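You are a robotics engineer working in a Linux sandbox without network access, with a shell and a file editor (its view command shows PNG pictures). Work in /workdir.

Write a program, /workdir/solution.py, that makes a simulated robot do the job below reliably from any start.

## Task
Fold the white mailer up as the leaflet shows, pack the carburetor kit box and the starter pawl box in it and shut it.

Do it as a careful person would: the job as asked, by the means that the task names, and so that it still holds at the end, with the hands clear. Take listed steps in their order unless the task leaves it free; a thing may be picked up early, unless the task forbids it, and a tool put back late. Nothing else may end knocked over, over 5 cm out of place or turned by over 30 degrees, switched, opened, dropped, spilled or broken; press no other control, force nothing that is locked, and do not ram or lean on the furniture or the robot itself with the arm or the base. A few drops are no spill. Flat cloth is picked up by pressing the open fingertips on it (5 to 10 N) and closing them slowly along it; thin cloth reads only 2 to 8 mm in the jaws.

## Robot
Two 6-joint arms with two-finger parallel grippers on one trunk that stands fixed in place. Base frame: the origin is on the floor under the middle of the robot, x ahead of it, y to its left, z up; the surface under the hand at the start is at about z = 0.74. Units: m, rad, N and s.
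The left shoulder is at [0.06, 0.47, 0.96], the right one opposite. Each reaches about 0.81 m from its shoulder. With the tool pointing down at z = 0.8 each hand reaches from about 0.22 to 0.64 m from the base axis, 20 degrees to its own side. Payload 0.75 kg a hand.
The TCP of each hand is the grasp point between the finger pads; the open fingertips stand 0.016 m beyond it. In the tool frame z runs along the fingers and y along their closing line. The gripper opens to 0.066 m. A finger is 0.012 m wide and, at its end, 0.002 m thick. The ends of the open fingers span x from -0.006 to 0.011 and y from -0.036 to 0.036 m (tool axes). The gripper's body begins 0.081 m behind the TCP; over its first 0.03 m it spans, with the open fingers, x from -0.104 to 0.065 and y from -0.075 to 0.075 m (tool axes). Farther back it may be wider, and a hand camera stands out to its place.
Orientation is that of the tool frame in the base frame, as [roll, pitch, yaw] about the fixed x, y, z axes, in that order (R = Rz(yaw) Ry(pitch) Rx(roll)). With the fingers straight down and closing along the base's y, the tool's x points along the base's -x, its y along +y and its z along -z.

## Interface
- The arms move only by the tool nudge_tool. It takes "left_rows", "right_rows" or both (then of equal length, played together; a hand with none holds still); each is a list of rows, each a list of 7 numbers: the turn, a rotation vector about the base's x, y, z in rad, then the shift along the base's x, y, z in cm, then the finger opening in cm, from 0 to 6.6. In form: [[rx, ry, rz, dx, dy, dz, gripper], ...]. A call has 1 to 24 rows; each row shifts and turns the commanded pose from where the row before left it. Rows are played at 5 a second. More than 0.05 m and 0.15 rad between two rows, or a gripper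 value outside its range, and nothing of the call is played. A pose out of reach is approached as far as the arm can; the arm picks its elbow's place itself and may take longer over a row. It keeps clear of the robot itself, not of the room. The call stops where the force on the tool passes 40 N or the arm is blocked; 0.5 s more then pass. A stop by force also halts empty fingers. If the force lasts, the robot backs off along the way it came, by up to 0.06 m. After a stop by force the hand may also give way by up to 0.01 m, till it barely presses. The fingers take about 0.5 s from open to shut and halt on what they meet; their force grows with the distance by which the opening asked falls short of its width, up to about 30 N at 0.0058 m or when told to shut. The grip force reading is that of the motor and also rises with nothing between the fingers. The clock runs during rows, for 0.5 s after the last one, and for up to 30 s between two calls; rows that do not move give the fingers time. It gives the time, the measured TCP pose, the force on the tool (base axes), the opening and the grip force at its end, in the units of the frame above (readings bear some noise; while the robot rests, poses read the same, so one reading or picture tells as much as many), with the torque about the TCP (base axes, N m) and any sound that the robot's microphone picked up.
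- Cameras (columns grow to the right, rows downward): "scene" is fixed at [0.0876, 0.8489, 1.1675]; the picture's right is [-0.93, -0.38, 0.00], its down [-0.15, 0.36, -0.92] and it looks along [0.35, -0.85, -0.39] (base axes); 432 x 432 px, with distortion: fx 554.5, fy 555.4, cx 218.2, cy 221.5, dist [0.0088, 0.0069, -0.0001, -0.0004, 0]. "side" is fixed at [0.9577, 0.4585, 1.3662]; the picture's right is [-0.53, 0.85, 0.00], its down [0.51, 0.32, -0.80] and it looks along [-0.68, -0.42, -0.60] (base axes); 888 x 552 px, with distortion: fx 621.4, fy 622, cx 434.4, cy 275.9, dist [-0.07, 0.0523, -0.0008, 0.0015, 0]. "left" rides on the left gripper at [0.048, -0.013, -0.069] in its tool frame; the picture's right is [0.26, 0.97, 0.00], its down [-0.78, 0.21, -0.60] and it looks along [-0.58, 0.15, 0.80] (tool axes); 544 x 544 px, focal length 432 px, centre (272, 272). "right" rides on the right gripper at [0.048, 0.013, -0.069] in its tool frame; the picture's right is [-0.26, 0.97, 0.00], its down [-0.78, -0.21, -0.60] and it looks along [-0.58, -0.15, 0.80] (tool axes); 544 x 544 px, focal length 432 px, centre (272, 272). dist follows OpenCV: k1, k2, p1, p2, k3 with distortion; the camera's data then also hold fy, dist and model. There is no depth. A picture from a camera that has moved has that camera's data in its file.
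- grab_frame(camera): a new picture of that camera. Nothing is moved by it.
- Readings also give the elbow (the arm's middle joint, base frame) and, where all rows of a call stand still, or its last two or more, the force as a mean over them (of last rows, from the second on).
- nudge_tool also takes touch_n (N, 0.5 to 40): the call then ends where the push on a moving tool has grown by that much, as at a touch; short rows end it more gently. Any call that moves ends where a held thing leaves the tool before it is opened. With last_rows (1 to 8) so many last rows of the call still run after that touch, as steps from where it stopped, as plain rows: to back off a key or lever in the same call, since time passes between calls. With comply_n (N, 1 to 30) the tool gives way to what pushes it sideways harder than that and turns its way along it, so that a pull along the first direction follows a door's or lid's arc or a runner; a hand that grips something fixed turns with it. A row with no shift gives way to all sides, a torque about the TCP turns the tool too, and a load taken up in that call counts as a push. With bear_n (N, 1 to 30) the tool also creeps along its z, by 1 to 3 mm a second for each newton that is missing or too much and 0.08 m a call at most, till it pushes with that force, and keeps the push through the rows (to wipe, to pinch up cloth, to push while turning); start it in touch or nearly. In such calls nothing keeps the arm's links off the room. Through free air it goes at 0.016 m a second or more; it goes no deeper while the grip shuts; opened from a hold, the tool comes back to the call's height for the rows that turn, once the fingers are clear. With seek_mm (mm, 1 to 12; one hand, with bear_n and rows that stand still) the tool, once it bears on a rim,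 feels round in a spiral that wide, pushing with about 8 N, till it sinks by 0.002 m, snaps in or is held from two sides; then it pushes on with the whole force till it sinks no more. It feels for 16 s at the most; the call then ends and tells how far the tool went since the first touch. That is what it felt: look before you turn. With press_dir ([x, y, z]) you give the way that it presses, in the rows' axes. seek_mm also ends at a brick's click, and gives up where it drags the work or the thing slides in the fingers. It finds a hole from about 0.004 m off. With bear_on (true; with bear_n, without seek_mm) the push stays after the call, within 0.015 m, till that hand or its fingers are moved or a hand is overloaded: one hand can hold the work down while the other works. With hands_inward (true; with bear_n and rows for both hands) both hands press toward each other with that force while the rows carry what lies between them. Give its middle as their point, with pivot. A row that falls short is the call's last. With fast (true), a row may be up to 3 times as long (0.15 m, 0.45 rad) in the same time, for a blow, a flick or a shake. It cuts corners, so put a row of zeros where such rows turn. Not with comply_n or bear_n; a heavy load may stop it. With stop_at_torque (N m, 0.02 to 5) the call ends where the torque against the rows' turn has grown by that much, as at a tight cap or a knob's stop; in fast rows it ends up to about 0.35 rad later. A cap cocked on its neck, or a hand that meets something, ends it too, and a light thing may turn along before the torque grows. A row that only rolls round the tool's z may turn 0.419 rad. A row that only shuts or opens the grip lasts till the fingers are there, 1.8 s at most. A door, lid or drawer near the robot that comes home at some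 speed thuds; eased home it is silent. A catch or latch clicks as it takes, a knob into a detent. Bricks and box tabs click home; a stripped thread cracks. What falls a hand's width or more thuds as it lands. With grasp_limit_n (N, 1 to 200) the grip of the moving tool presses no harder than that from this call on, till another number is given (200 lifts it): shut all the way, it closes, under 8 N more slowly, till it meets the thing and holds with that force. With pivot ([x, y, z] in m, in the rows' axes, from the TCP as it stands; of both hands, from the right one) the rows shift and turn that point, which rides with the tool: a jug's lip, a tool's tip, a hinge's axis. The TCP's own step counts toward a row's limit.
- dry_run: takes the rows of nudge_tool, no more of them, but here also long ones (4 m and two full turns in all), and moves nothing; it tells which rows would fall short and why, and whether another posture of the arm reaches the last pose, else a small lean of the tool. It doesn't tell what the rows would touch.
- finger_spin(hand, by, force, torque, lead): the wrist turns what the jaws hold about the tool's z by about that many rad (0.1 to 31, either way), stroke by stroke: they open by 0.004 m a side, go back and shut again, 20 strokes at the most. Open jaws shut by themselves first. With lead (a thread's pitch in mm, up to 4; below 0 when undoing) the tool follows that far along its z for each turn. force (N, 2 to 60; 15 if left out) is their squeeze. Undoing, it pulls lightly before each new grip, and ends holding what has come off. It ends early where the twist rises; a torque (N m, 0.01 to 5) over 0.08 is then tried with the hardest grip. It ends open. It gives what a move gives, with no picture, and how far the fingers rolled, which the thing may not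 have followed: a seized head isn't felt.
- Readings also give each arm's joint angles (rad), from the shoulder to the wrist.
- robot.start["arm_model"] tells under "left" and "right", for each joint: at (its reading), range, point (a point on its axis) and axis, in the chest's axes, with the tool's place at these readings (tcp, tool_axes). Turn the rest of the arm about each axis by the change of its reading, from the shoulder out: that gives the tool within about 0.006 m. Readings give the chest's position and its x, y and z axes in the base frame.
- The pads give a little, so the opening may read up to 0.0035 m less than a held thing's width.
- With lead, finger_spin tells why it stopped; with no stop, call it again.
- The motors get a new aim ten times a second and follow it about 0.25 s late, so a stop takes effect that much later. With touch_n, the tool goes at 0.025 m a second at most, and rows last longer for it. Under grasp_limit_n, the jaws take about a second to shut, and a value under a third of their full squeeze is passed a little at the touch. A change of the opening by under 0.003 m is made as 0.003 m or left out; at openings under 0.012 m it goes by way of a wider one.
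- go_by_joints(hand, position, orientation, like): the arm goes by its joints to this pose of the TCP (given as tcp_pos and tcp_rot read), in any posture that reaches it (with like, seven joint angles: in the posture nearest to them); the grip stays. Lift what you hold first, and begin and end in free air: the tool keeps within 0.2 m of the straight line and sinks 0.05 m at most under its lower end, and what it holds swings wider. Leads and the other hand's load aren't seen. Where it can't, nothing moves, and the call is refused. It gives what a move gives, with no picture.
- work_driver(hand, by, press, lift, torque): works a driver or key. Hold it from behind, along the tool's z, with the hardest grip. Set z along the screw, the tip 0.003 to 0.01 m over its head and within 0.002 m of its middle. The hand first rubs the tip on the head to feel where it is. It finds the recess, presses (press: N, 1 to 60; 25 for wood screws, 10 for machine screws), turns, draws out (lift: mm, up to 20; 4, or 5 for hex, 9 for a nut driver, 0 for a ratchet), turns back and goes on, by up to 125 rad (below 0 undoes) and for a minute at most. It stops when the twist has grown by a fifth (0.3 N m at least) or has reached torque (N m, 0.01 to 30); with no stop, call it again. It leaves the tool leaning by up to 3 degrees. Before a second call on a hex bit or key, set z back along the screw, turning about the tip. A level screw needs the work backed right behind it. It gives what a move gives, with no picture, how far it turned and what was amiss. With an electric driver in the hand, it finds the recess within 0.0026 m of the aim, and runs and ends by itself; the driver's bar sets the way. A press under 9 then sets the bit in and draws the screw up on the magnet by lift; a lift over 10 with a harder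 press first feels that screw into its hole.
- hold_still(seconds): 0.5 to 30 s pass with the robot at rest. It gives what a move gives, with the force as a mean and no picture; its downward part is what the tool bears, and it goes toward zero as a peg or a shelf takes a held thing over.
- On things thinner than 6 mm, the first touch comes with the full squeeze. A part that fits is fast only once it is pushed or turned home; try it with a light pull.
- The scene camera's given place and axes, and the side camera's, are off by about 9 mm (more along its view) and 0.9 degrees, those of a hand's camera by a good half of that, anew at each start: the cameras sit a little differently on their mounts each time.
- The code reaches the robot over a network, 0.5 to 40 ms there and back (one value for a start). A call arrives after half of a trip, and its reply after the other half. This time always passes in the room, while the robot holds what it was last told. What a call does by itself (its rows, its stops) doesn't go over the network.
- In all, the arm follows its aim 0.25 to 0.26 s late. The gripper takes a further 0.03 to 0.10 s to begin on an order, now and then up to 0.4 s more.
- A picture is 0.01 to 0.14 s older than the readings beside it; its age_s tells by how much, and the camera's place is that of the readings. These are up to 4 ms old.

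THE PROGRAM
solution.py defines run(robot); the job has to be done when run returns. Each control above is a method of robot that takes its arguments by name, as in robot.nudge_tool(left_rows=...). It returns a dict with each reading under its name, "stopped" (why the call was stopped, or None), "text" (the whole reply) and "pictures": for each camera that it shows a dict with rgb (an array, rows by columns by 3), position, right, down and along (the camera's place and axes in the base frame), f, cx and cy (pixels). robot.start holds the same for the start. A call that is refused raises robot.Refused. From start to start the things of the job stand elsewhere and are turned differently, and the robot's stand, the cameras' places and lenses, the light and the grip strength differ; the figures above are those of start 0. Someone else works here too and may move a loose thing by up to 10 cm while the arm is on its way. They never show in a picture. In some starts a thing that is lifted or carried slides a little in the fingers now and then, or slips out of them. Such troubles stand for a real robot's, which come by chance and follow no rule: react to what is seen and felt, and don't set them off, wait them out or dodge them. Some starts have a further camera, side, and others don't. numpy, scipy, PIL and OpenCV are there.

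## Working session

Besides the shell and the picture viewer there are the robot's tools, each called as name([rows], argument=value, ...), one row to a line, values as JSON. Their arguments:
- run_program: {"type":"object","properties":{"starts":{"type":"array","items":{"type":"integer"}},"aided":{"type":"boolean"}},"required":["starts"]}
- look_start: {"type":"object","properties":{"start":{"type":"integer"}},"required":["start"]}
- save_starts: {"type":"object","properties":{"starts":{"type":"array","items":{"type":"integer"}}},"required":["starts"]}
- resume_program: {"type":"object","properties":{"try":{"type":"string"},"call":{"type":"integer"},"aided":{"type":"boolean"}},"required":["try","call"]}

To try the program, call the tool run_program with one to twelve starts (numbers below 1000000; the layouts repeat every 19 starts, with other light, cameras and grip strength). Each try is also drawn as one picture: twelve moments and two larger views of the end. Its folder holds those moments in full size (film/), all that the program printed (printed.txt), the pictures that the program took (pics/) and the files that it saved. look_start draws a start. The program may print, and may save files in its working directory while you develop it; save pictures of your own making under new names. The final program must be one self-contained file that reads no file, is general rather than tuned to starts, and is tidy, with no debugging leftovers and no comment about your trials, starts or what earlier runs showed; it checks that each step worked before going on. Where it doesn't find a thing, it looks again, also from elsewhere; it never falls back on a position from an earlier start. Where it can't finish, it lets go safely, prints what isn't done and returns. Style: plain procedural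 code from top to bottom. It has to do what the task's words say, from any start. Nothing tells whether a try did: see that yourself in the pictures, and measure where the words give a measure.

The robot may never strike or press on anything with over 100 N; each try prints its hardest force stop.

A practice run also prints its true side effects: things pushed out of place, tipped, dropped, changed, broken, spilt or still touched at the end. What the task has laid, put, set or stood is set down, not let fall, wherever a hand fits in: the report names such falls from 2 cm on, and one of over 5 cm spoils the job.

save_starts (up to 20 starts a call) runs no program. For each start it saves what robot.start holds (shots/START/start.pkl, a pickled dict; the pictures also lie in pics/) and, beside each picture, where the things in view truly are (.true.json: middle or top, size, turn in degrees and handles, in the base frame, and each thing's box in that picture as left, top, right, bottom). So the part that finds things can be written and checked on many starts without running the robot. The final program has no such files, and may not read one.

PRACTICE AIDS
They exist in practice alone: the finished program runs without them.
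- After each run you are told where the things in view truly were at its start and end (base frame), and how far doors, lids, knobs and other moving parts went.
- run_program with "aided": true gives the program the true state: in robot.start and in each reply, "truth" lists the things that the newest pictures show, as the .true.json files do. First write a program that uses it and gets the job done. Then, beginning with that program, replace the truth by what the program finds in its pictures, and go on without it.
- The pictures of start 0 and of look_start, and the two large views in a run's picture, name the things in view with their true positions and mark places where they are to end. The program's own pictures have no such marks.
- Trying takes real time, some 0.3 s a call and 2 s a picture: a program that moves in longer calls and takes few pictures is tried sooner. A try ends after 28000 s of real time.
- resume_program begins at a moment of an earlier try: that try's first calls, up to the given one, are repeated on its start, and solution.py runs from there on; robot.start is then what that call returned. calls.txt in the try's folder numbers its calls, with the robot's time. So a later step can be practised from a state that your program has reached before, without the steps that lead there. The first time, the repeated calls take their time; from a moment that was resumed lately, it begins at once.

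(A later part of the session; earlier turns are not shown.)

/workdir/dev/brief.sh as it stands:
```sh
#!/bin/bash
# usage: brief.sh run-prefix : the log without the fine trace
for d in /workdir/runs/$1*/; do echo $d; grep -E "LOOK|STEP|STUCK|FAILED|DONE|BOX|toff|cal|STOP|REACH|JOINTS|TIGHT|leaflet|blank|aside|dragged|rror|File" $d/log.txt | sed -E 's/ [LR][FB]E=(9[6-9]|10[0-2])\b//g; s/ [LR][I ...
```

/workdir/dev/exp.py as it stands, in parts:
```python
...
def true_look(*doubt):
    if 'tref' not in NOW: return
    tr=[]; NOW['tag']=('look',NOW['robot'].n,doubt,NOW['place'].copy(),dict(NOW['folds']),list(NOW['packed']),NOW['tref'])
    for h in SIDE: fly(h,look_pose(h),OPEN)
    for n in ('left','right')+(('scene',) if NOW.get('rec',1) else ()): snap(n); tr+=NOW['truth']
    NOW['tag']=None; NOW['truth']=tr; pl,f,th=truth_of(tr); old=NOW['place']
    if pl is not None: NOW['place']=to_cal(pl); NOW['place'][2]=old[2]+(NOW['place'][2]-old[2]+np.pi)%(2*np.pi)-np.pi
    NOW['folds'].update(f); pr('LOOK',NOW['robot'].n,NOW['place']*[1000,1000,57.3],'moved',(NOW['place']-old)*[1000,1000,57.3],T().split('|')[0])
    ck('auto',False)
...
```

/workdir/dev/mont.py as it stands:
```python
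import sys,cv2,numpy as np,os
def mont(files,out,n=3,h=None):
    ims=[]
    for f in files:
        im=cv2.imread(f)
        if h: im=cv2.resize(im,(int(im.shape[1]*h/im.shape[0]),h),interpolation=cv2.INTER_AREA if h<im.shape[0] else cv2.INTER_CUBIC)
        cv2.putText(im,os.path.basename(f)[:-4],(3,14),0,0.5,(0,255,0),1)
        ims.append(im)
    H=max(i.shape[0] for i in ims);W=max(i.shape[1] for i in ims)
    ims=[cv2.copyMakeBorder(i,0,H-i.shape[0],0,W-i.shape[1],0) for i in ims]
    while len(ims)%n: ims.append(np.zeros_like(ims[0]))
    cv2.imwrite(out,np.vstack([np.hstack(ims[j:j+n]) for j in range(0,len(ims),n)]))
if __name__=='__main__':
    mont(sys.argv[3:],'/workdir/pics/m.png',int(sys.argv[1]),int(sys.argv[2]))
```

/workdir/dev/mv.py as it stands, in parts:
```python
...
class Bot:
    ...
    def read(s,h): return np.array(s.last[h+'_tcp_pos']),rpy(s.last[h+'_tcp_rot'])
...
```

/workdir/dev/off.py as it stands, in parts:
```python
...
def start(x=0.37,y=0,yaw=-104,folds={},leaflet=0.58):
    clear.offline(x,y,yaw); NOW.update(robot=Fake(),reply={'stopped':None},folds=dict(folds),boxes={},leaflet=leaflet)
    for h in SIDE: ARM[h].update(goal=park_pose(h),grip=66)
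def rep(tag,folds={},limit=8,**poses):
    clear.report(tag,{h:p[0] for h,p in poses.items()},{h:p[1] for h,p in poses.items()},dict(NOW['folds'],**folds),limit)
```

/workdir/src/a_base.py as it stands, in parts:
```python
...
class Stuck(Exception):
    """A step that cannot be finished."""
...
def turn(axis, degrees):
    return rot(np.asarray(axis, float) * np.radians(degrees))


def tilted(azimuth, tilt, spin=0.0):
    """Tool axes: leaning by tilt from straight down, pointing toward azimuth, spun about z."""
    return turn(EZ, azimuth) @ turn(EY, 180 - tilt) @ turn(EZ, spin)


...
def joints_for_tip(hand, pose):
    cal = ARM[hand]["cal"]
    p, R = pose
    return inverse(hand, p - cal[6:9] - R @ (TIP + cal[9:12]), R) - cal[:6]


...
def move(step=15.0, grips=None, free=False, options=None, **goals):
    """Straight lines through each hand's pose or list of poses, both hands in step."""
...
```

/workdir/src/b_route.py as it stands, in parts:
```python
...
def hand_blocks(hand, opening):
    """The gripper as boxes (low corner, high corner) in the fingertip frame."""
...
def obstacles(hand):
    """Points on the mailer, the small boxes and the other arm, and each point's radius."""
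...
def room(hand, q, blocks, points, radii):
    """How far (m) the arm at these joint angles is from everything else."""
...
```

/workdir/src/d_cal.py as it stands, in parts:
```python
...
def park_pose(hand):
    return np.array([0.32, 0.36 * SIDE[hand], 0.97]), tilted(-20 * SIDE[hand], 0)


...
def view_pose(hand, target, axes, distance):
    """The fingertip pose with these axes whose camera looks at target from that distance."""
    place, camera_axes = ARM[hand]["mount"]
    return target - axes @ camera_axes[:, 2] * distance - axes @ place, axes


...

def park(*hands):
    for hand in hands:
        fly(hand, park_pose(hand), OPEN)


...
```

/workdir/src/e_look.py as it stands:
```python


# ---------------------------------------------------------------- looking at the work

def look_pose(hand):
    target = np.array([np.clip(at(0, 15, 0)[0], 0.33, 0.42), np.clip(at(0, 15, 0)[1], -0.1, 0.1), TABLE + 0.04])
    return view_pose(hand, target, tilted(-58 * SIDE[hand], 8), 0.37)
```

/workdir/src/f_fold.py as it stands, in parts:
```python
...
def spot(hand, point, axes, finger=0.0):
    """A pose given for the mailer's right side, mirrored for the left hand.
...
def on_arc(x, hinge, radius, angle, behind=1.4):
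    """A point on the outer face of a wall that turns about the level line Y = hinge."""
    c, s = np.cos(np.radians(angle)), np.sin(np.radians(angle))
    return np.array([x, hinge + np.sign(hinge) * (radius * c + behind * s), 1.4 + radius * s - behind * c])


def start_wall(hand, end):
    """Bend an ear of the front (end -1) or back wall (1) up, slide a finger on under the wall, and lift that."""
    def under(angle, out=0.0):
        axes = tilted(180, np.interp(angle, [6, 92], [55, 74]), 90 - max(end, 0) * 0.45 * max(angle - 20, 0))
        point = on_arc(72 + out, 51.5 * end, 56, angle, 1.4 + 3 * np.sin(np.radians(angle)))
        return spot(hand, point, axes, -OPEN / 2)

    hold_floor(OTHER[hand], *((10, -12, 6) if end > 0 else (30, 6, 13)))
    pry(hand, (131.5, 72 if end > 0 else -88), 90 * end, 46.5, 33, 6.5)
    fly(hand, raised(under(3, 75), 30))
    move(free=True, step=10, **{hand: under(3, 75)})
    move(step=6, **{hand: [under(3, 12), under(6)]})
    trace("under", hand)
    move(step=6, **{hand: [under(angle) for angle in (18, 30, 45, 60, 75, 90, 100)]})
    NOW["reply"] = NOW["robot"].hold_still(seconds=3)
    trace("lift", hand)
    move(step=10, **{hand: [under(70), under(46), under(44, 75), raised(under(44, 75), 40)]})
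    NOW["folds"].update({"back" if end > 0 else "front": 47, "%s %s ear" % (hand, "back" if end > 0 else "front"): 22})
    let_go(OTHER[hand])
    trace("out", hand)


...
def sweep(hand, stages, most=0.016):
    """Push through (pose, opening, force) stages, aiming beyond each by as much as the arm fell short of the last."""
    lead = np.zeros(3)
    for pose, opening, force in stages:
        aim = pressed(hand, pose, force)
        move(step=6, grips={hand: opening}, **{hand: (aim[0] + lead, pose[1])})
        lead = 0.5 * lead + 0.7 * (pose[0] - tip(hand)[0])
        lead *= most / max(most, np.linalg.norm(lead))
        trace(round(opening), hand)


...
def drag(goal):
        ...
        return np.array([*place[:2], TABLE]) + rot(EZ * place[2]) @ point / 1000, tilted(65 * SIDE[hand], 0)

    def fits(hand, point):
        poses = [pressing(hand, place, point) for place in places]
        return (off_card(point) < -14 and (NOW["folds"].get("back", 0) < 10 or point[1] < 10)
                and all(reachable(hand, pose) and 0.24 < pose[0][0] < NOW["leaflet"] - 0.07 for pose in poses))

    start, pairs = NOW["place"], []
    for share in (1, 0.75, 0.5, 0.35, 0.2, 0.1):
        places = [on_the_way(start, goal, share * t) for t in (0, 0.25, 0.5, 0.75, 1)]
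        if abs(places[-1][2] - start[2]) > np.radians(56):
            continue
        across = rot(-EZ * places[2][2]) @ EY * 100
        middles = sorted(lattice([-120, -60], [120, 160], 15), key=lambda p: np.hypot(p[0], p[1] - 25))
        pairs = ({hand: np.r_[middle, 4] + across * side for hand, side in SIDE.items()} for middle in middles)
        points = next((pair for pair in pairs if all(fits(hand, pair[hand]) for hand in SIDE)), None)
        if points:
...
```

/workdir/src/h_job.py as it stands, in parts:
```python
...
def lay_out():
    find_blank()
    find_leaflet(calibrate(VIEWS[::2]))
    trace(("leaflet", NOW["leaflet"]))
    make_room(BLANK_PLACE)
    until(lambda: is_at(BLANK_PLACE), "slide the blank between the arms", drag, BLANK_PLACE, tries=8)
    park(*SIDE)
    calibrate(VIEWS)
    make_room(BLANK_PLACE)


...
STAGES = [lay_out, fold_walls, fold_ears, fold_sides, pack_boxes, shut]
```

```bash
cd /workdir; dev/brief.sh 052; ls runs/052_start18 | head -30; ls runs/052_start18/pics | wc -l; cat shots/15/pics/*scene*.true.json | head -c 2500
```

```text
/workdir/runs/052_start18/
  ('blank', 0.9001820683479309, array([ 0.418, -0.016,  2.461])) 
  ('cal', 8, [1.6, 1.7, 3.0, 1.4, 1.8, 0.9, 1.3, 1.2], [[14, 3, -7, -18, -23, -22, -1, -2, -1, -1, 1, 0, 0, 6, 0], [-8, -4, 4, -25, 33, -13, 1, 2, -3, -1, 0, 0, -4, 1, 0]]) 
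toff [2.0, -5.3, -0.8]
  ('leaflet', (0.7460000000000002)) 
BOX carb [374.5, 299.4, -136.8] 0
  ('aside', array([0.538, 0.299, 0.749]), (0.028286423933660685)) 
BOX star [391.1, -412.9, -46.8] 0
  ('STEP', 'slide the blank between the arms')
  ('dragged', 0.35) l:(30,-64,2.3) e(-14,1,10) F[-7,4,3] r:(-45,121,1.9) e(4,-12,12) F[-1,-5,8] 
LOOK 73 [421.5, 22.7, 164.2] moved [23.0, 1.3, -14.9]  
  ('STEP', 'slide the blank between the arms')
  ('dragged', 0.5) l:(-18,-72,2.6) e(-10,6,10) F[-3,-2,5] r:(4,128,1.8) e(1,-16,13) F[14,1,15] 
LOOK 99 [429.7, 38.6, 188.2] moved [42.8, 11.7, -21.4]  
  ('STEP', 'slide the blank between the arms')
  ('dragged', 0.75) l:(-60,-57,2.4) e(-5,8,10) F[0,6,1] r:(48,112,1.6) e(-8,-16,13) F[8,-6,15] 
LOOK 125 [430.6, 35.6, 209.2] moved [51.2, 20.9, -29.1]  
  ('STEP', 'slide the blank between the arms')
  ('dragged', 1) l:(-84,-35,2.4) e(-2,10,10) F[0,2,-2] r:(71,88,1.8) e(-15,-15,12) F[7,-9,14] 
LOOK 152 [411.4, 20.9, 230.2] moved [41.4, 20.9, -24.8]  
  ('STEP', 'slide the blank between the arms')
  ('dragged', 1) l:(-96,-18,2.4) e(-6,15,10) F[-1,6,3] r:(82,74,1.7) e(-8,-0,12) F[9,-6,15] 
LOOK 178 [381.2, 6.3, 247.2] moved [11.2, 6.3, -7.8]  
  ('STEP', 'slide the blank between the arms')
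  ('dragged', 1) l:(-104,-3,2.4) e(-7,14,11) F[1,9,4] r:(87,58,1.6) e(-10,-4,11) F[5,-6,13] 
LOOK 204 [372.2, 2.4, 251.2] moved [2.2, 2.4, -3.8]  
  ('cal', 16, [2.8, 1.1, 0.7, 1.7, 1.1, 1.8, 3.1, 1.1, 3.3, 1.1, 2.0, 1.2, 3.0, 2.8, 1.6, 1.1], [[24, 7, -9, -18, -24, -10, -1, 1, 1, -1, 0, 0, 5, 6, 0], [2, 3, 3, -25, 33, -3, 1, -1, 2, -2, 0, 0, -3, 3, -1]]) 
toff [-2.7, -3.7, -0.5]
BOX carb [533.1, 301.7, 90.5] 0
BOX star [388.4, -412.0, -46.5] 0
  ('STEP', 'fold the back')
   TIGHT right ['start_wall:96'] 0
LOOK 282 [367.3, 7.3, 252.5] moved [0.0, 4.0, 1.0] RBE=18 back=41 
  ('STEP', 'fold the back')
LOOK 308 [366.3, 6.3, 252.5] moved [-1.0, -1.0, 0.0] back=81 
  ('STEP', 'fold the front')
LOOK 337 [368.3, 4.2, 252.5] moved [2.0, -2.0, 0.0] LFE=21 front=52 back=80 
  ('STEP', 'fold the front')
   TIGHT left ['true_look:76'] -26
   TIGHT right ['true_look:76'] -1
REACH right hand out of reach, approached as f
FAILED the right hand was stopped on its way
calls 359 pics 65 cpu 20 real 690
calls.txt
ck_125.pkl
ck_152.pkl
ck_178.pkl
ck_204.pkl
ck_282.pkl
ck_308.pkl
ck_337.pkl
ck_73.pkl
ck_99.pkl
film
film.png
log.txt
pics
printed.txt
rec.pkl
solution.py
138
{"time_s": 0.0, "things": [{"name": "white mailer", "centre": [0.347, -0.027, 0.741], "size": [0.176, 0.103, 0.003], "yaw": -86.0, "tilt": 0, "foot_top_z": [0.74, 0.743], "box": [161, 235, 222, 267]}, {"name": "carburetor kit box", "centre": [0.329, 0.338, 0.749], "size": [0.085, 0.052, 0.018], "yaw": 42.0, "tilt": 0, "foot_top_z": [0.74, 0.758], "box": [156, 197, 191, 212]}, {"name": "white mailer inside", "top": [0.351, -0.026, 0.743], "size": [0.132, 0.076], "yaw": -86.0}, {"name": "starter pawl box", "centre": [0.292, -0.367, 0.75], "size": [0.065, 0.042, 0.02], "yaw": -39.0, "tilt": 0, "foot_top_z": [0.74, 0.76], "box":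 [136, 312, 194, 349]}, {"name": "white mailer right wall top", "centre": [0.358, -0.187, 0.741], "moves": "turns", "axis": [-1.0, -0.07, 0.0], "pivot": [0.358, -0.184, 0.741], "now": -0.0, "shut_open": [90.0, 0.0], "box": [174, 277, 230, 283]}, {"name": "white mailer right outer wall", "centre": [0.356, -0.149, 0.741], "moves": "turns", "axis": [-1.0, -0.07, 0.0], "pivot": [0.353, -0.115, 0.741], "now": -0.0, "shut_open": [90.0, 0.0], "box": [167, 263, 231, 283]}, {"name": "white mailer right inner wall", "centre": [0.361, -0.224, 0.741], "handles": [[0.363, -0.25, 0.741]], "moves": "turns", "axis": [-1.0, -0.07, 0.0], "pivot": [0.359, -0.19, 0.741], "now": -0.0, "shut_open": [90.0, 0.0], "box": [174, 278, 237, 301]}, {"name": "white mailer right back ear", "centre": [0.439, -0.128, 0.741], "handles": [[0.436, -0.145, 0.741]], "moves": "turns", "axis": [-1.0, -0.07, 0.0], "pivot": [0.439, -0.105, 0.741], "now": 0.0, "shut_open": [90.0, 0.0], "box": [224, 260, 259, 273]}, {"name": "white mailer right front ear", "centre": [0.27, -0.14, 0.741], "handles": [[0.275, -0.156, 0.741]], "moves": "turns", "axis": [-1.0, -0.07, 0.0], "pivot": [0.266, -0.117, 0.741], "now": -0.0, "shut_open": [90.0, 0.0], "box": [131, 267, 168, 280]}, {"name": "white mailer right lid wing", "centre": [0.523, -0.117, 0.741], "handles": [[0.535, -0.143, 0.741]], "moves": "turns", "axis": [-1.0, -0.07, 0.0], "pivot": [0.521, -0.091, 0.741], "now": 0.0, "shut_open": [90.0, 0.0], "box": [258, 255, 303, 269]}, {"name": "white mailer left wall top", "centre": [0.335, 0.134, 0.741], "moves": "turns", "axis": [1.0, 0.07, 0.0], "pivot": [0.336, 0.13, 0.741], "now": -0.0, "shut_open": [90.0, 0.0], "box": [159, 226, 200, 229]}, {"name": "white mailer left inner wall", "centre": [0.333, 0.171, 0.741], "handles":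 [[0.331, 0.197, 0.741]], "moves": "turns", "axis": [1.0, 0.07, 0
```

View /workdir/start0/pics/000_side.png

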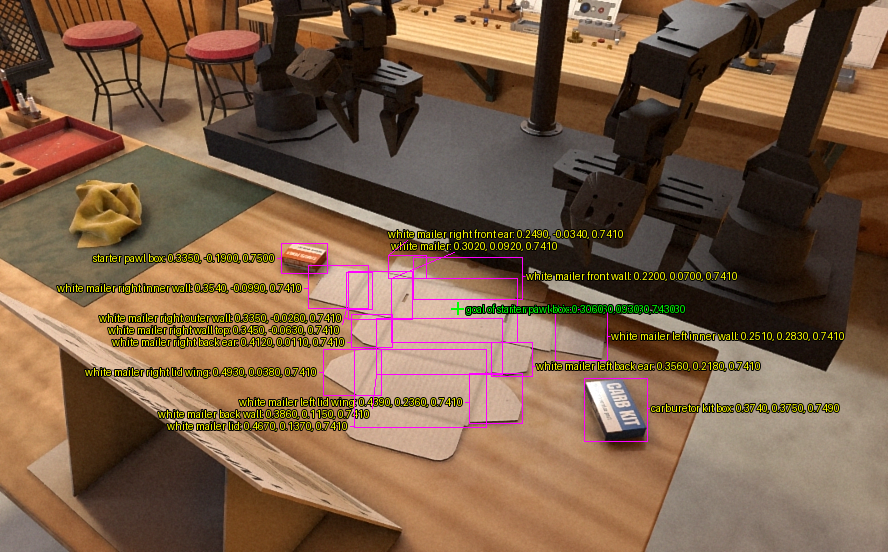

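```bash
cd /workdir/runs/052_start18/pics; ls | tail -14; python3 /workdir/dev/mont.py 3 480 $(ls *.png | sort -n | tail -9)
```

```text
319_scene.json
319_scene.png
345_left.json
345_left.png
346_right.json
346_right.png
347_scene.json
347_scene.png
376_left.json
376_left.png
377_right.json
377_right.png
378_scene.json
378_scene.png
```

View /workdir/pics/m.png

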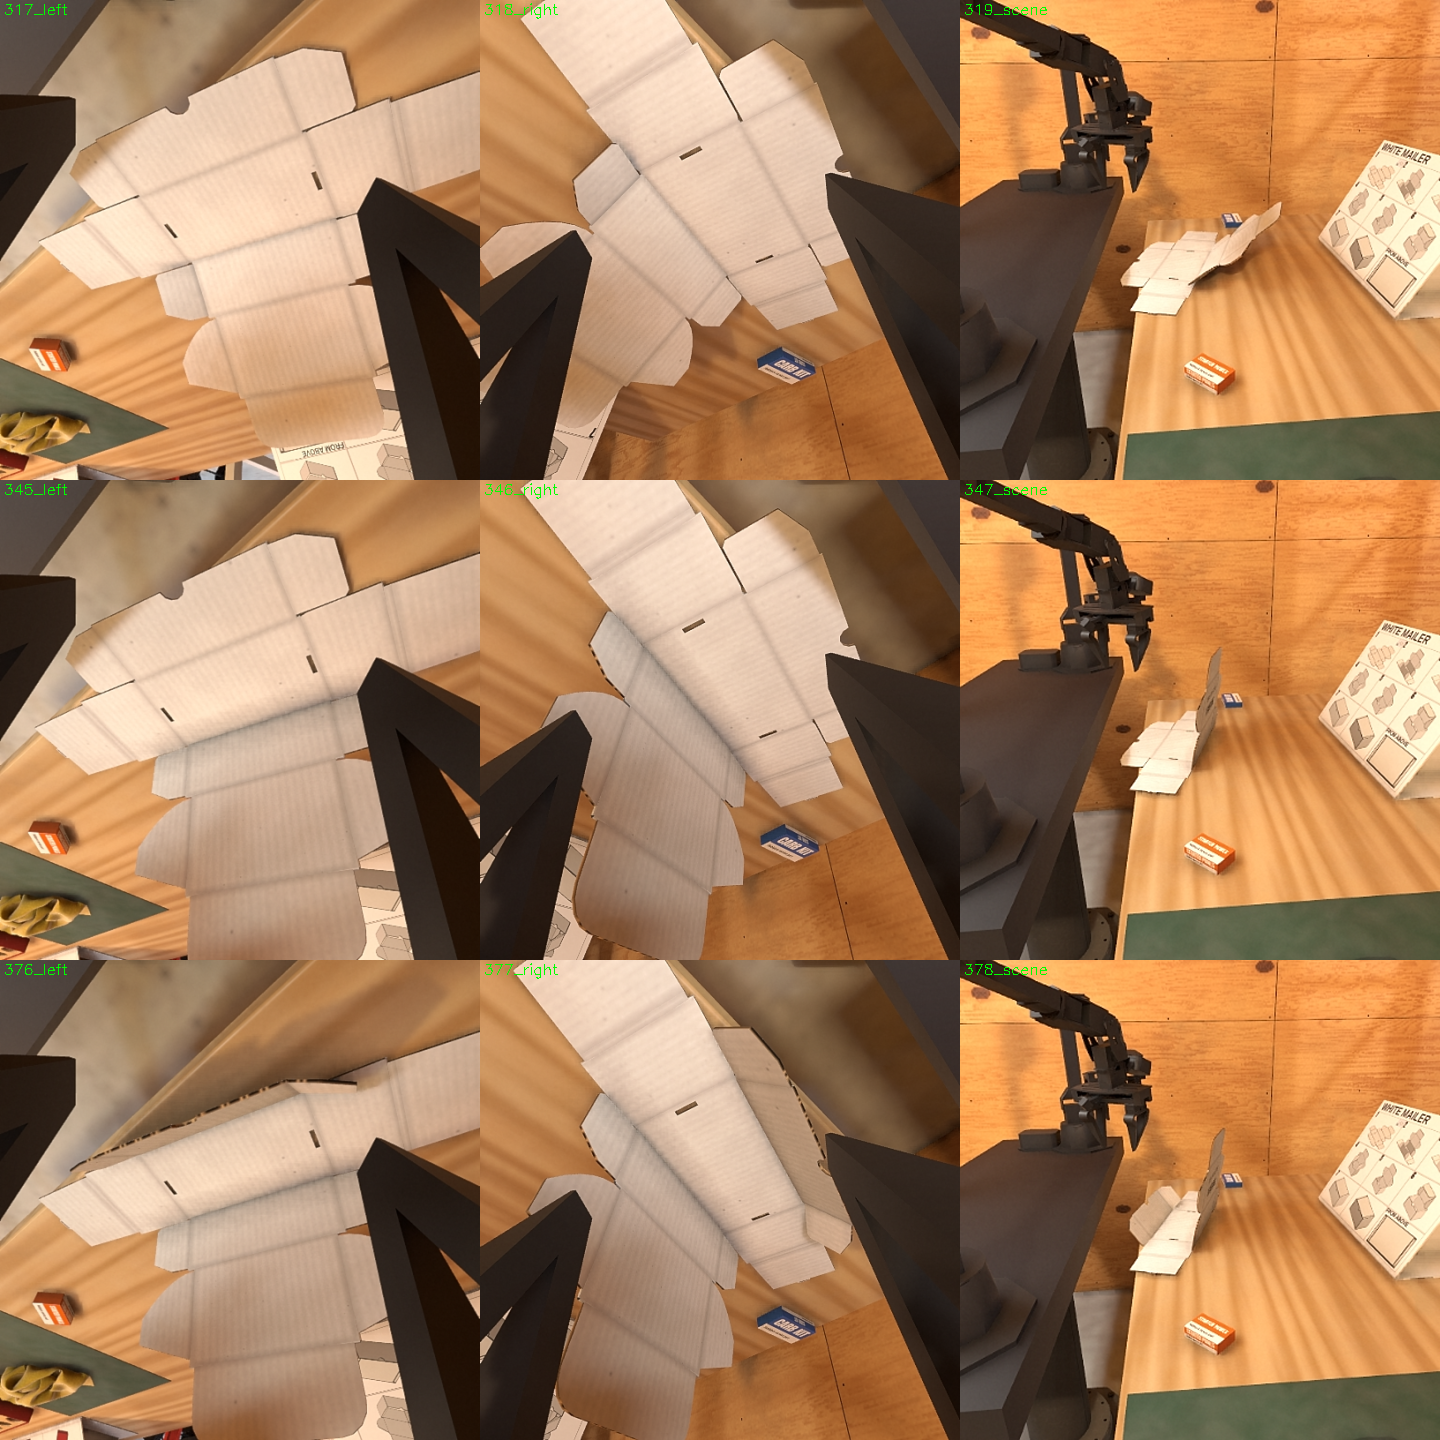

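```bash
cd /workdir; cat > dev/d5.py <<'E'
from off import *
start(0.36,0,-90,dict(back=88,front=88,lid=3))
def cam(h,pose): 
    m=ARM[h]['mount']; return pose[0]+pose[1]@m[0], pose[1]@m[1]
for az,tl,d in ((-58,8,.37),(-70,15,.37),(-75,20,.37),(-80,25,.36),(-65,22,.37),(-60,28,.36),(-85,15,.37),(-50,25,.38)):
    P={h:view_pose(h,np.array([.37,0,TABLE+.04]),tilted(az*SIDE[h],tl),d) for h in SIDE}
    for h in SIDE: ARM[h]['goal']=P[h]
    pts,rad=obstacles('left')
    print(az,tl,d,P['left'][0],cam('left',P['left'])[0],joints_for_tip('left',P['left']),room('left',joints_for_tip('left',P['left']),hand_blocks('left',66),pts,rad))
E
python3 dev/d5.py 2>&1 | tail -20 || true; cd dev && python3 d5.py
```

```text
-58 8 0.37 [0.228 0.144 0.966] [0.188 0.184 1.044] [ 1.1   -0.027  1.872 -0.013  1.157  0.093] 0.08346324494643727
-70 15 0.37 [0.254 0.19  0.941] [0.22  0.247 1.012] [ 0.918 -0.153  2.12   0.097  0.927 -0.352] 0.11362692454718681
-75 20 0.37 [0.268 0.212 0.921] [0.237 0.277 0.986] [ 0.786 -0.186  2.246  0.243  0.791 -0.669] 0.09332801001617552
-80 25 0.36 [0.288 0.223 0.896] [0.262 0.296 0.954] [ 0.646 -0.13   2.314  0.473  0.685 -1.079] 0.07701631755443342
-65 22 0.37 [0.23  0.196 0.913] [0.188 0.256 0.975] [ 0.978 -0.239  2.339  0.095  0.664 -0.221] 0.08490473797957265
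-60 28 0.36 [0.213 0.187 0.883] [0.163 0.249 0.938] [ 1.087 -0.222  2.481 -0.048  0.394  0.079] 0.0543500238405662
-85 15 0.37 [0.307 0.214 0.941] [0.289 0.277 1.012] [ 0.699 -0.068  2.026  0.218  1.007 -0.885] 0.11362692454718659
-50 25 0.38 [0.174 0.163 0.905] [0.115 0.214 0.964] [ 1.336 -0.215  2.363 -0.329  0.624  0.696] 0.07681133521460348
-58 8 0.37 [0.228 0.144 0.966] [0.188 0.184 1.044] [ 1.1   -0.027  1.872 -0.013  1.157  0.093] 0.08346324494643727
-70 15 0.37 [0.254 0.19  0.941] [0.22  0.247 1.012] [ 0.918 -0.153  2.12   0.097  0.927 -0.352] 0.11362692454718681
-75 20 0.37 [0.268 0.212 0.921] [0.237 0.277 0.986] [ 0.786 -0.186  2.246  0.243  0.791 -0.669] 0.09332801001617552
-80 25 0.36 [0.288 0.223 0.896] [0.262 0.296 0.954] [ 0.646 -0.13   2.314  0.473  0.685 -1.079] 0.07701631755443342
-65 22 0.37 [0.23  0.196 0.913] [0.188 0.256 0.975] [ 0.978 -0.239  2.339  0.095  0.664 -0.221] 0.08490473797957265
-60 28 0.36 [0.213 0.187 0.883] [0.163 0.249 0.938] [ 1.087 -0.222  2.481 -0.048  0.394  0.079] 0.0543500238405662
-85 15 0.37 [0.307 0.214 0.941] [0.289 0.277 1.012] [ 0.699 -0.068  2.026  0.218  1.007 -0.885] 0.11362692454718659
-50 25 0.38 [0.174 0.163 0.905] [0.115 0.214 0.964] [ 1.336 -0.215  2.363 -0.329  0.624  0.696] 0.07681133521460348
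```

```bash
cd /workdir; python3 - <<'E'
import re
def sub(f,a,b,c=1):
    s=open(f).read(); assert s.count(a)>=1,(f,a); open(f,'w').write(s.replace(a,b) if c==0 else s.replace(a,b,c))
sub('src/d_cal.py','''def park(*hands):
    for hand in hands:
        fly(hand, park_pose(hand), OPEN)
''','''def outward(hands):
    """The hands in the order in which they should leave the work: the innermost first."""
    return sorted(hands, key=lambda hand: SIDE[hand] * tip(hand)[0][1])


def park(*hands):
    for hand in outward(hands):
        fly(hand, park_pose(hand), OPEN)
''')
sub('src/e_look.py','tilted(-58 * SIDE[hand], 8), 0.37)','tilted(-64 * SIDE[hand], 8), 0.38)')
sub('dev/exp.py','for h in SIDE: fly(h,look_pose(h),OPEN)','for h in outward(SIDE): fly(h,look_pose(h),OPEN)')
sub('dev/exp.py',"(('scene',) if NOW.get('rec',1) else ())","tuple(n for n in FIXED if n in NOW['robot'].start['pictures'])")
sub('src/f_fold.py','''        move(step=6, grips={hand: opening}, **{hand: (aim[0] + lead, pose[1])})
        lead = 0.5''','''        if not move(step=6, grips={hand: opening}, **{hand: (aim[0] + lead, pose[1])}):
            raise Stuck("the %s hand was held up" % hand)
        lead = 0.5''')
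sub('src/f_fold.py','for share in (1, 0.75, 0.5, 0.35, 0.2, 0.1):','for share in (1.4, 1, 0.75, 0.5, 0.35, 0.2, 0.1):')
sub('src/h_job.py','BLANK_PLACE, tries=8)','BLANK_PLACE, tries=12)')
E
cat > dev/d6.py <<'E'
from off import *
import off
start(0.37,0,-105,dict.fromkeys(PANELS,0.0),0.6)
NOW.update(carrying=None,clicks=0,locked=[],packed=[])
def fl(*d):
    for h in outward(SIDE): lib.fly(h,look_pose(h),OPEN)
    NOW['clicks']=0
lib.look=fl
_g=lib.grip
def g2(rows=3,options=None,**o):
    _g(rows,options,**o)
    if options and options.get('grasp_limit_n')==2: NOW['clicks']+=1
    if options and options.get('grasp_limit_n')==10 and 'want' in NOW:
        for h in o: ARM[h]['grip']=NOW['want']
lib.grip=g2
def lb(n):
    NOW['boxes'][n]=dict(middle=np.array([.53,.29,.749]),yaw=1.57,size=np.array([.085,.052,.018])) if 'carb' in n else dict(middle=np.array([.39,-.41,.75]),yaw=-.8,size=np.array([.065,.042,.02]))
    NOW['want']=NOW['boxes'][n]['size'][1]*1000-1
lib.look_for_box=lb
lib.trace=lambda t,*a: print(t) if isinstance(t,tuple) and t[0] in('STEP','STUCK') else None
for st in STAGES[1:]: st()
print('done')
E
cd dev; time python3 d6.py
```

```text
('STEP', 'fold the back')
   TIGHT right ['start_wall:96'] -1
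('STEP', 'fold the back')
('STEP', 'fold the front')
('STEP', 'fold the front')
('STEP', 'set the mailer straight')
('STEP', 'fold the right back ear')
('STEP', 'fold the right front ear')
('STEP', 'fold the left back ear')
('STEP', 'fold the left front ear')
('STEP', 'fold the right outer')
('STEP', 'lock the right side')
('STEP', 'fold the left outer')
   TIGHT left ['sweep:179'] 6
   TIGHT left ['sweep:179'] 5
('STEP', 'lock the left side')
   TIGHT left ['lock_side:315'] 8
('STEP', 'pack the carburetor kit box')
('STEP', 'pack the starter pawl box')
('STEP', 'fold the flap')
('STEP', 'fold the right wing')
('STEP', 'fold the left wing')
('STEP', 'fold the lid')
done
real	0m13.895s
user	0m13.035s
sys	0m0.120s
```

```bash
cd /workdir; cat > dev/d7.py <<'E'
from off import *
for yaw in (-101,-105,-109):
  start(0.37,0,yaw,dict.fromkeys(PANELS,0.0),0.6)
  def under(angle,end=1,hand='right',out=0.0):
        axes = tilted(180, np.interp(angle, [6, 92], [55, 74]), 90 - max(end, 0) * 0.45 * max(angle - 20, 0))
        point = on_arc(72 + out, 51.5 * end, 56, angle, 1.4 + 3 * np.sin(np.radians(angle)))
        return spot(hand, point, axes, -OPEN / 2)
  for x,y,l in ((10,-12,6),(18,-12,6),(25,-14,8)):
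    hp=spot('left',(x,y,4),turn(EX,l)@tilted(180,0,-90))
    for a in (6,45,100):
        rep(f'{yaw} {x} a{a}',dict(back=a,lid=-3),10,left=(hp,66),right=(under(a),66))
E
cd dev; python3 d7.py
```

```text
-101 10 a6 lq[1.2 -0.1 1.0 -2.3] rq[1.7 1.7 0.7 -0.7] r.f-/back=-4 r.f-/right back ear=-3 r.f-/lid=4 r.f-/right wing=4
-101 10 a45 lq[1.2 -0.1 1.0 -2.3] rq[1.8 1.9 0.8 -1.1] r.f-/right back ear=-9 r.f-/back=-4 r.f-/right wing=1 r.f-/lid=6
-101 10 a100 lq[1.2 -0.1 1.0 -2.3] rq[2.1 2.2 1.0 -1.9] r.f-/right back ear=-10 l.cam/lid=-7 l.rail/r.f+=-4 r.f-/back=-3 r.f+/right wing=1 r.rail/right wing=4 l.f+/r.f+=9
-101 18 a6 lq[1.3 -0.1 1.0 -2.3] rq[1.7 1.7 0.7 -0.7] r.f-/back=-4 r.f-/right back ear=-3 r.f-/lid=4 r.f-/right wing=4
-101 18 a45 lq[1.3 -0.1 1.0 -2.3] rq[1.8 1.9 0.8 -1.1] r.f-/right back ear=-9 r.f-/back=-4 r.f-/right wing=1 r.f-/lid=6
-101 18 a100 lq[1.3 -0.1 1.0 -2.3] rq[2.1 2.2 1.0 -1.9] r.f-/right back ear=-10 l.cam/lid=-7 r.f-/back=-3 l.rail/r.f+=-1 r.f+/right wing=1 r.rail/right wing=4 r.f+/lid=10
-101 25 a6 lq[1.3 -0.1 0.9 -2.2] rq[1.7 1.7 0.7 -0.7] r.f-/back=-4 r.f-/right back ear=-3 r.f-/lid=4 r.f-/right wing=4
-101 25 a45 lq[1.3 -0.1 0.9 -2.2] rq[1.8 1.9 0.8 -1.1] r.f-/right back ear=-9 r.f-/back=-4 r.f-/right wing=1 r.f-/lid=6
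-101 25 a100 lq[1.3 -0.1 0.9 -2.2] rq[2.1 2.2 1.0 -1.9] r.f-/right back ear=-10 r.f-/back=-3 l.cam/lid=-2 r.f+/right wing=1 r.rail/right wing=4 l.rail/r.f+=5 r.f+/lid=10
-105 10 a6 lq[1.2 -0.1 1.0 -2.3] rq[1.8 1.8 0.6 -0.8] r.f-/back=-4 r.f-/right back ear=-3 r.f-/lid=4 r.f-/right wing=4
-105 10 a45 lq[1.2 -0.1 1.0 -2.3] rq[1.9 2.0 0.8 -1.2] r.f-/right back ear=-9 r.f-/back=-4 r.f-/right wing=1 r.f-/lid=6
-105 10 a100 lq[1.2 -0.1 1.0 -2.3] rq[2.1 2.4 1.0 -1.9] r.f-/right back ear=-10 l.cam/lid=-7 l.rail/r.f+=-4 r.f-/back=-3 r.f+/right wing=1 r.rail/right wing=4 l.f+/r.f+=9
-105 18 a6 lq[1.3 -0.1 1.0 -2.3] rq[1.8 1.8 0.6 -0.8] r.f-/back=-4 r.f-/right back ear=-3 r.f-/lid=4 r.f-/right wing=4
-105 18 a45 lq[1.3 -0.1 1.0 -2.3] rq[1.9 2.0 0.8 -1.2] r.f-/right back ear=-9 r.f-/back=-4 r.f-/right wing=1 r.f-/lid=6
-105 18 a100 lq[1.3 -0.1 1.0 -2.3] rq[2.1 2.4 1.0 -1.9] r.f-/right back ear=-10 l.cam/lid=-7 r.f-/back=-3 l.rail/r.f+=-1 r.f+/right wing=1 r.rail/right wing=4 r.f+/lid=10
-105 25 a6 lq[1.3 -0.1 0.9 -2.3] rq[1.8 1.8 0.6 -0.8] r.f-/back=-4 r.f-/right back ear=-3 r.f-/lid=4 r.f-/right wing=4
-105 25 a45 lq[1.3 -0.1 0.9 -2.3] rq[1.9 2.0 0.8 -1.2] r.f-/right back ear=-9 r.f-/back=-4 r.f-/right wing=1 r.f-/lid=6
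-105 25 a100 lq[1.3 -0.1 0.9 -2.3] rq[2.1 2.4 1.0 -1.9] r.f-/right back ear=-10 r.f-/back=-3 l.cam/lid=-2 r.f+/right wing=1 r.rail/right wing=4 l.rail/r.f+=5 r.f+/lid=10
-109 10 a6 lq[1.2 -0.1 1.0 -2.4] rq[1.9 2.0 0.6 -0.9] r.f-/back=-4 r.f-/right back ear=-3 r.f-/lid=4 r.f-/right wing=4
-109 10 a45 lq[1.2 -0.1 1.0 -2.4] rq[2.0 2.2 0.7 -1.3] r.f-/right back ear=-9 r.f-/back=-4 r.f-/right wing=1 r.f-/lid=6
-109 10 a100 lq[1.2 -0.1 1.0 -2.4] rq[2.2 2.5 1.0 -2.0] r.f-/right back ear=-10 l.cam/lid=-7 l.rail/r.f+=-4 r.f-/back=-3 r.f+/right wing=1 r.rail/right wing=4 l.f+/r.f+=9
-109 18 a6 lq[1.3 -0.1 0.9 -2.4] rq[1.9 2.0 0.6 -0.9] r.f-/back=-4 r.f-/right back ear=-3 r.f-/lid=4 r.f-/right wing=4
-109 18 a45 lq[1.3 -0.1 0.9 -2.4] rq[2.0 2.2 0.7 -1.3] r.f-/right back ear=-9 r.f-/back=-4 r.f-/right wing=1 r.f-/lid=6
-109 18 a100 lq[1.3 -0.1 0.9 -2.4] rq[2.2 2.5 1.0 -2.0] r.f-/right back ear=-10 l.cam/lid=-7 r.f-/back=-3 l.rail/r.f+=-1 r.f+/right wing=1 r.rail/right wing=4 r.f+/lid=10
-109 25 a6 lq[1.3 -0.1 0.9 -2.4] rq[1.9 2.0 0.6 -0.9] r.f-/back=-4 r.f-/right back ear=-3 r.f-/lid=4 r.f-/right wing=4
-109 25 a45 lq[1.3 -0.1 0.9 -2.4] rq[2.0 2.2 0.7 -1.3] r.f-/right back ear=-9 r.f-/back=-4 r.f-/right wing=1 r.f-/lid=6
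-109 25 a100 lq[1.3 -0.1 0.9 -2.4] rq[2.2 2.5 1.0 -2.0] r.f-/right back ear=-10 r.f-/back=-3 l.cam/lid=-2 r.f+/right wing=1 r.rail/right wing=4 l.rail/r.f+=5 r.f+/lid=10
```

```bash
cd /workdir; sed -i 's/\*((10, -12, 6) if end > 0/*((22, -12, 7) if end > 0/' src/f_fold.py
```

```text
(no output)
```

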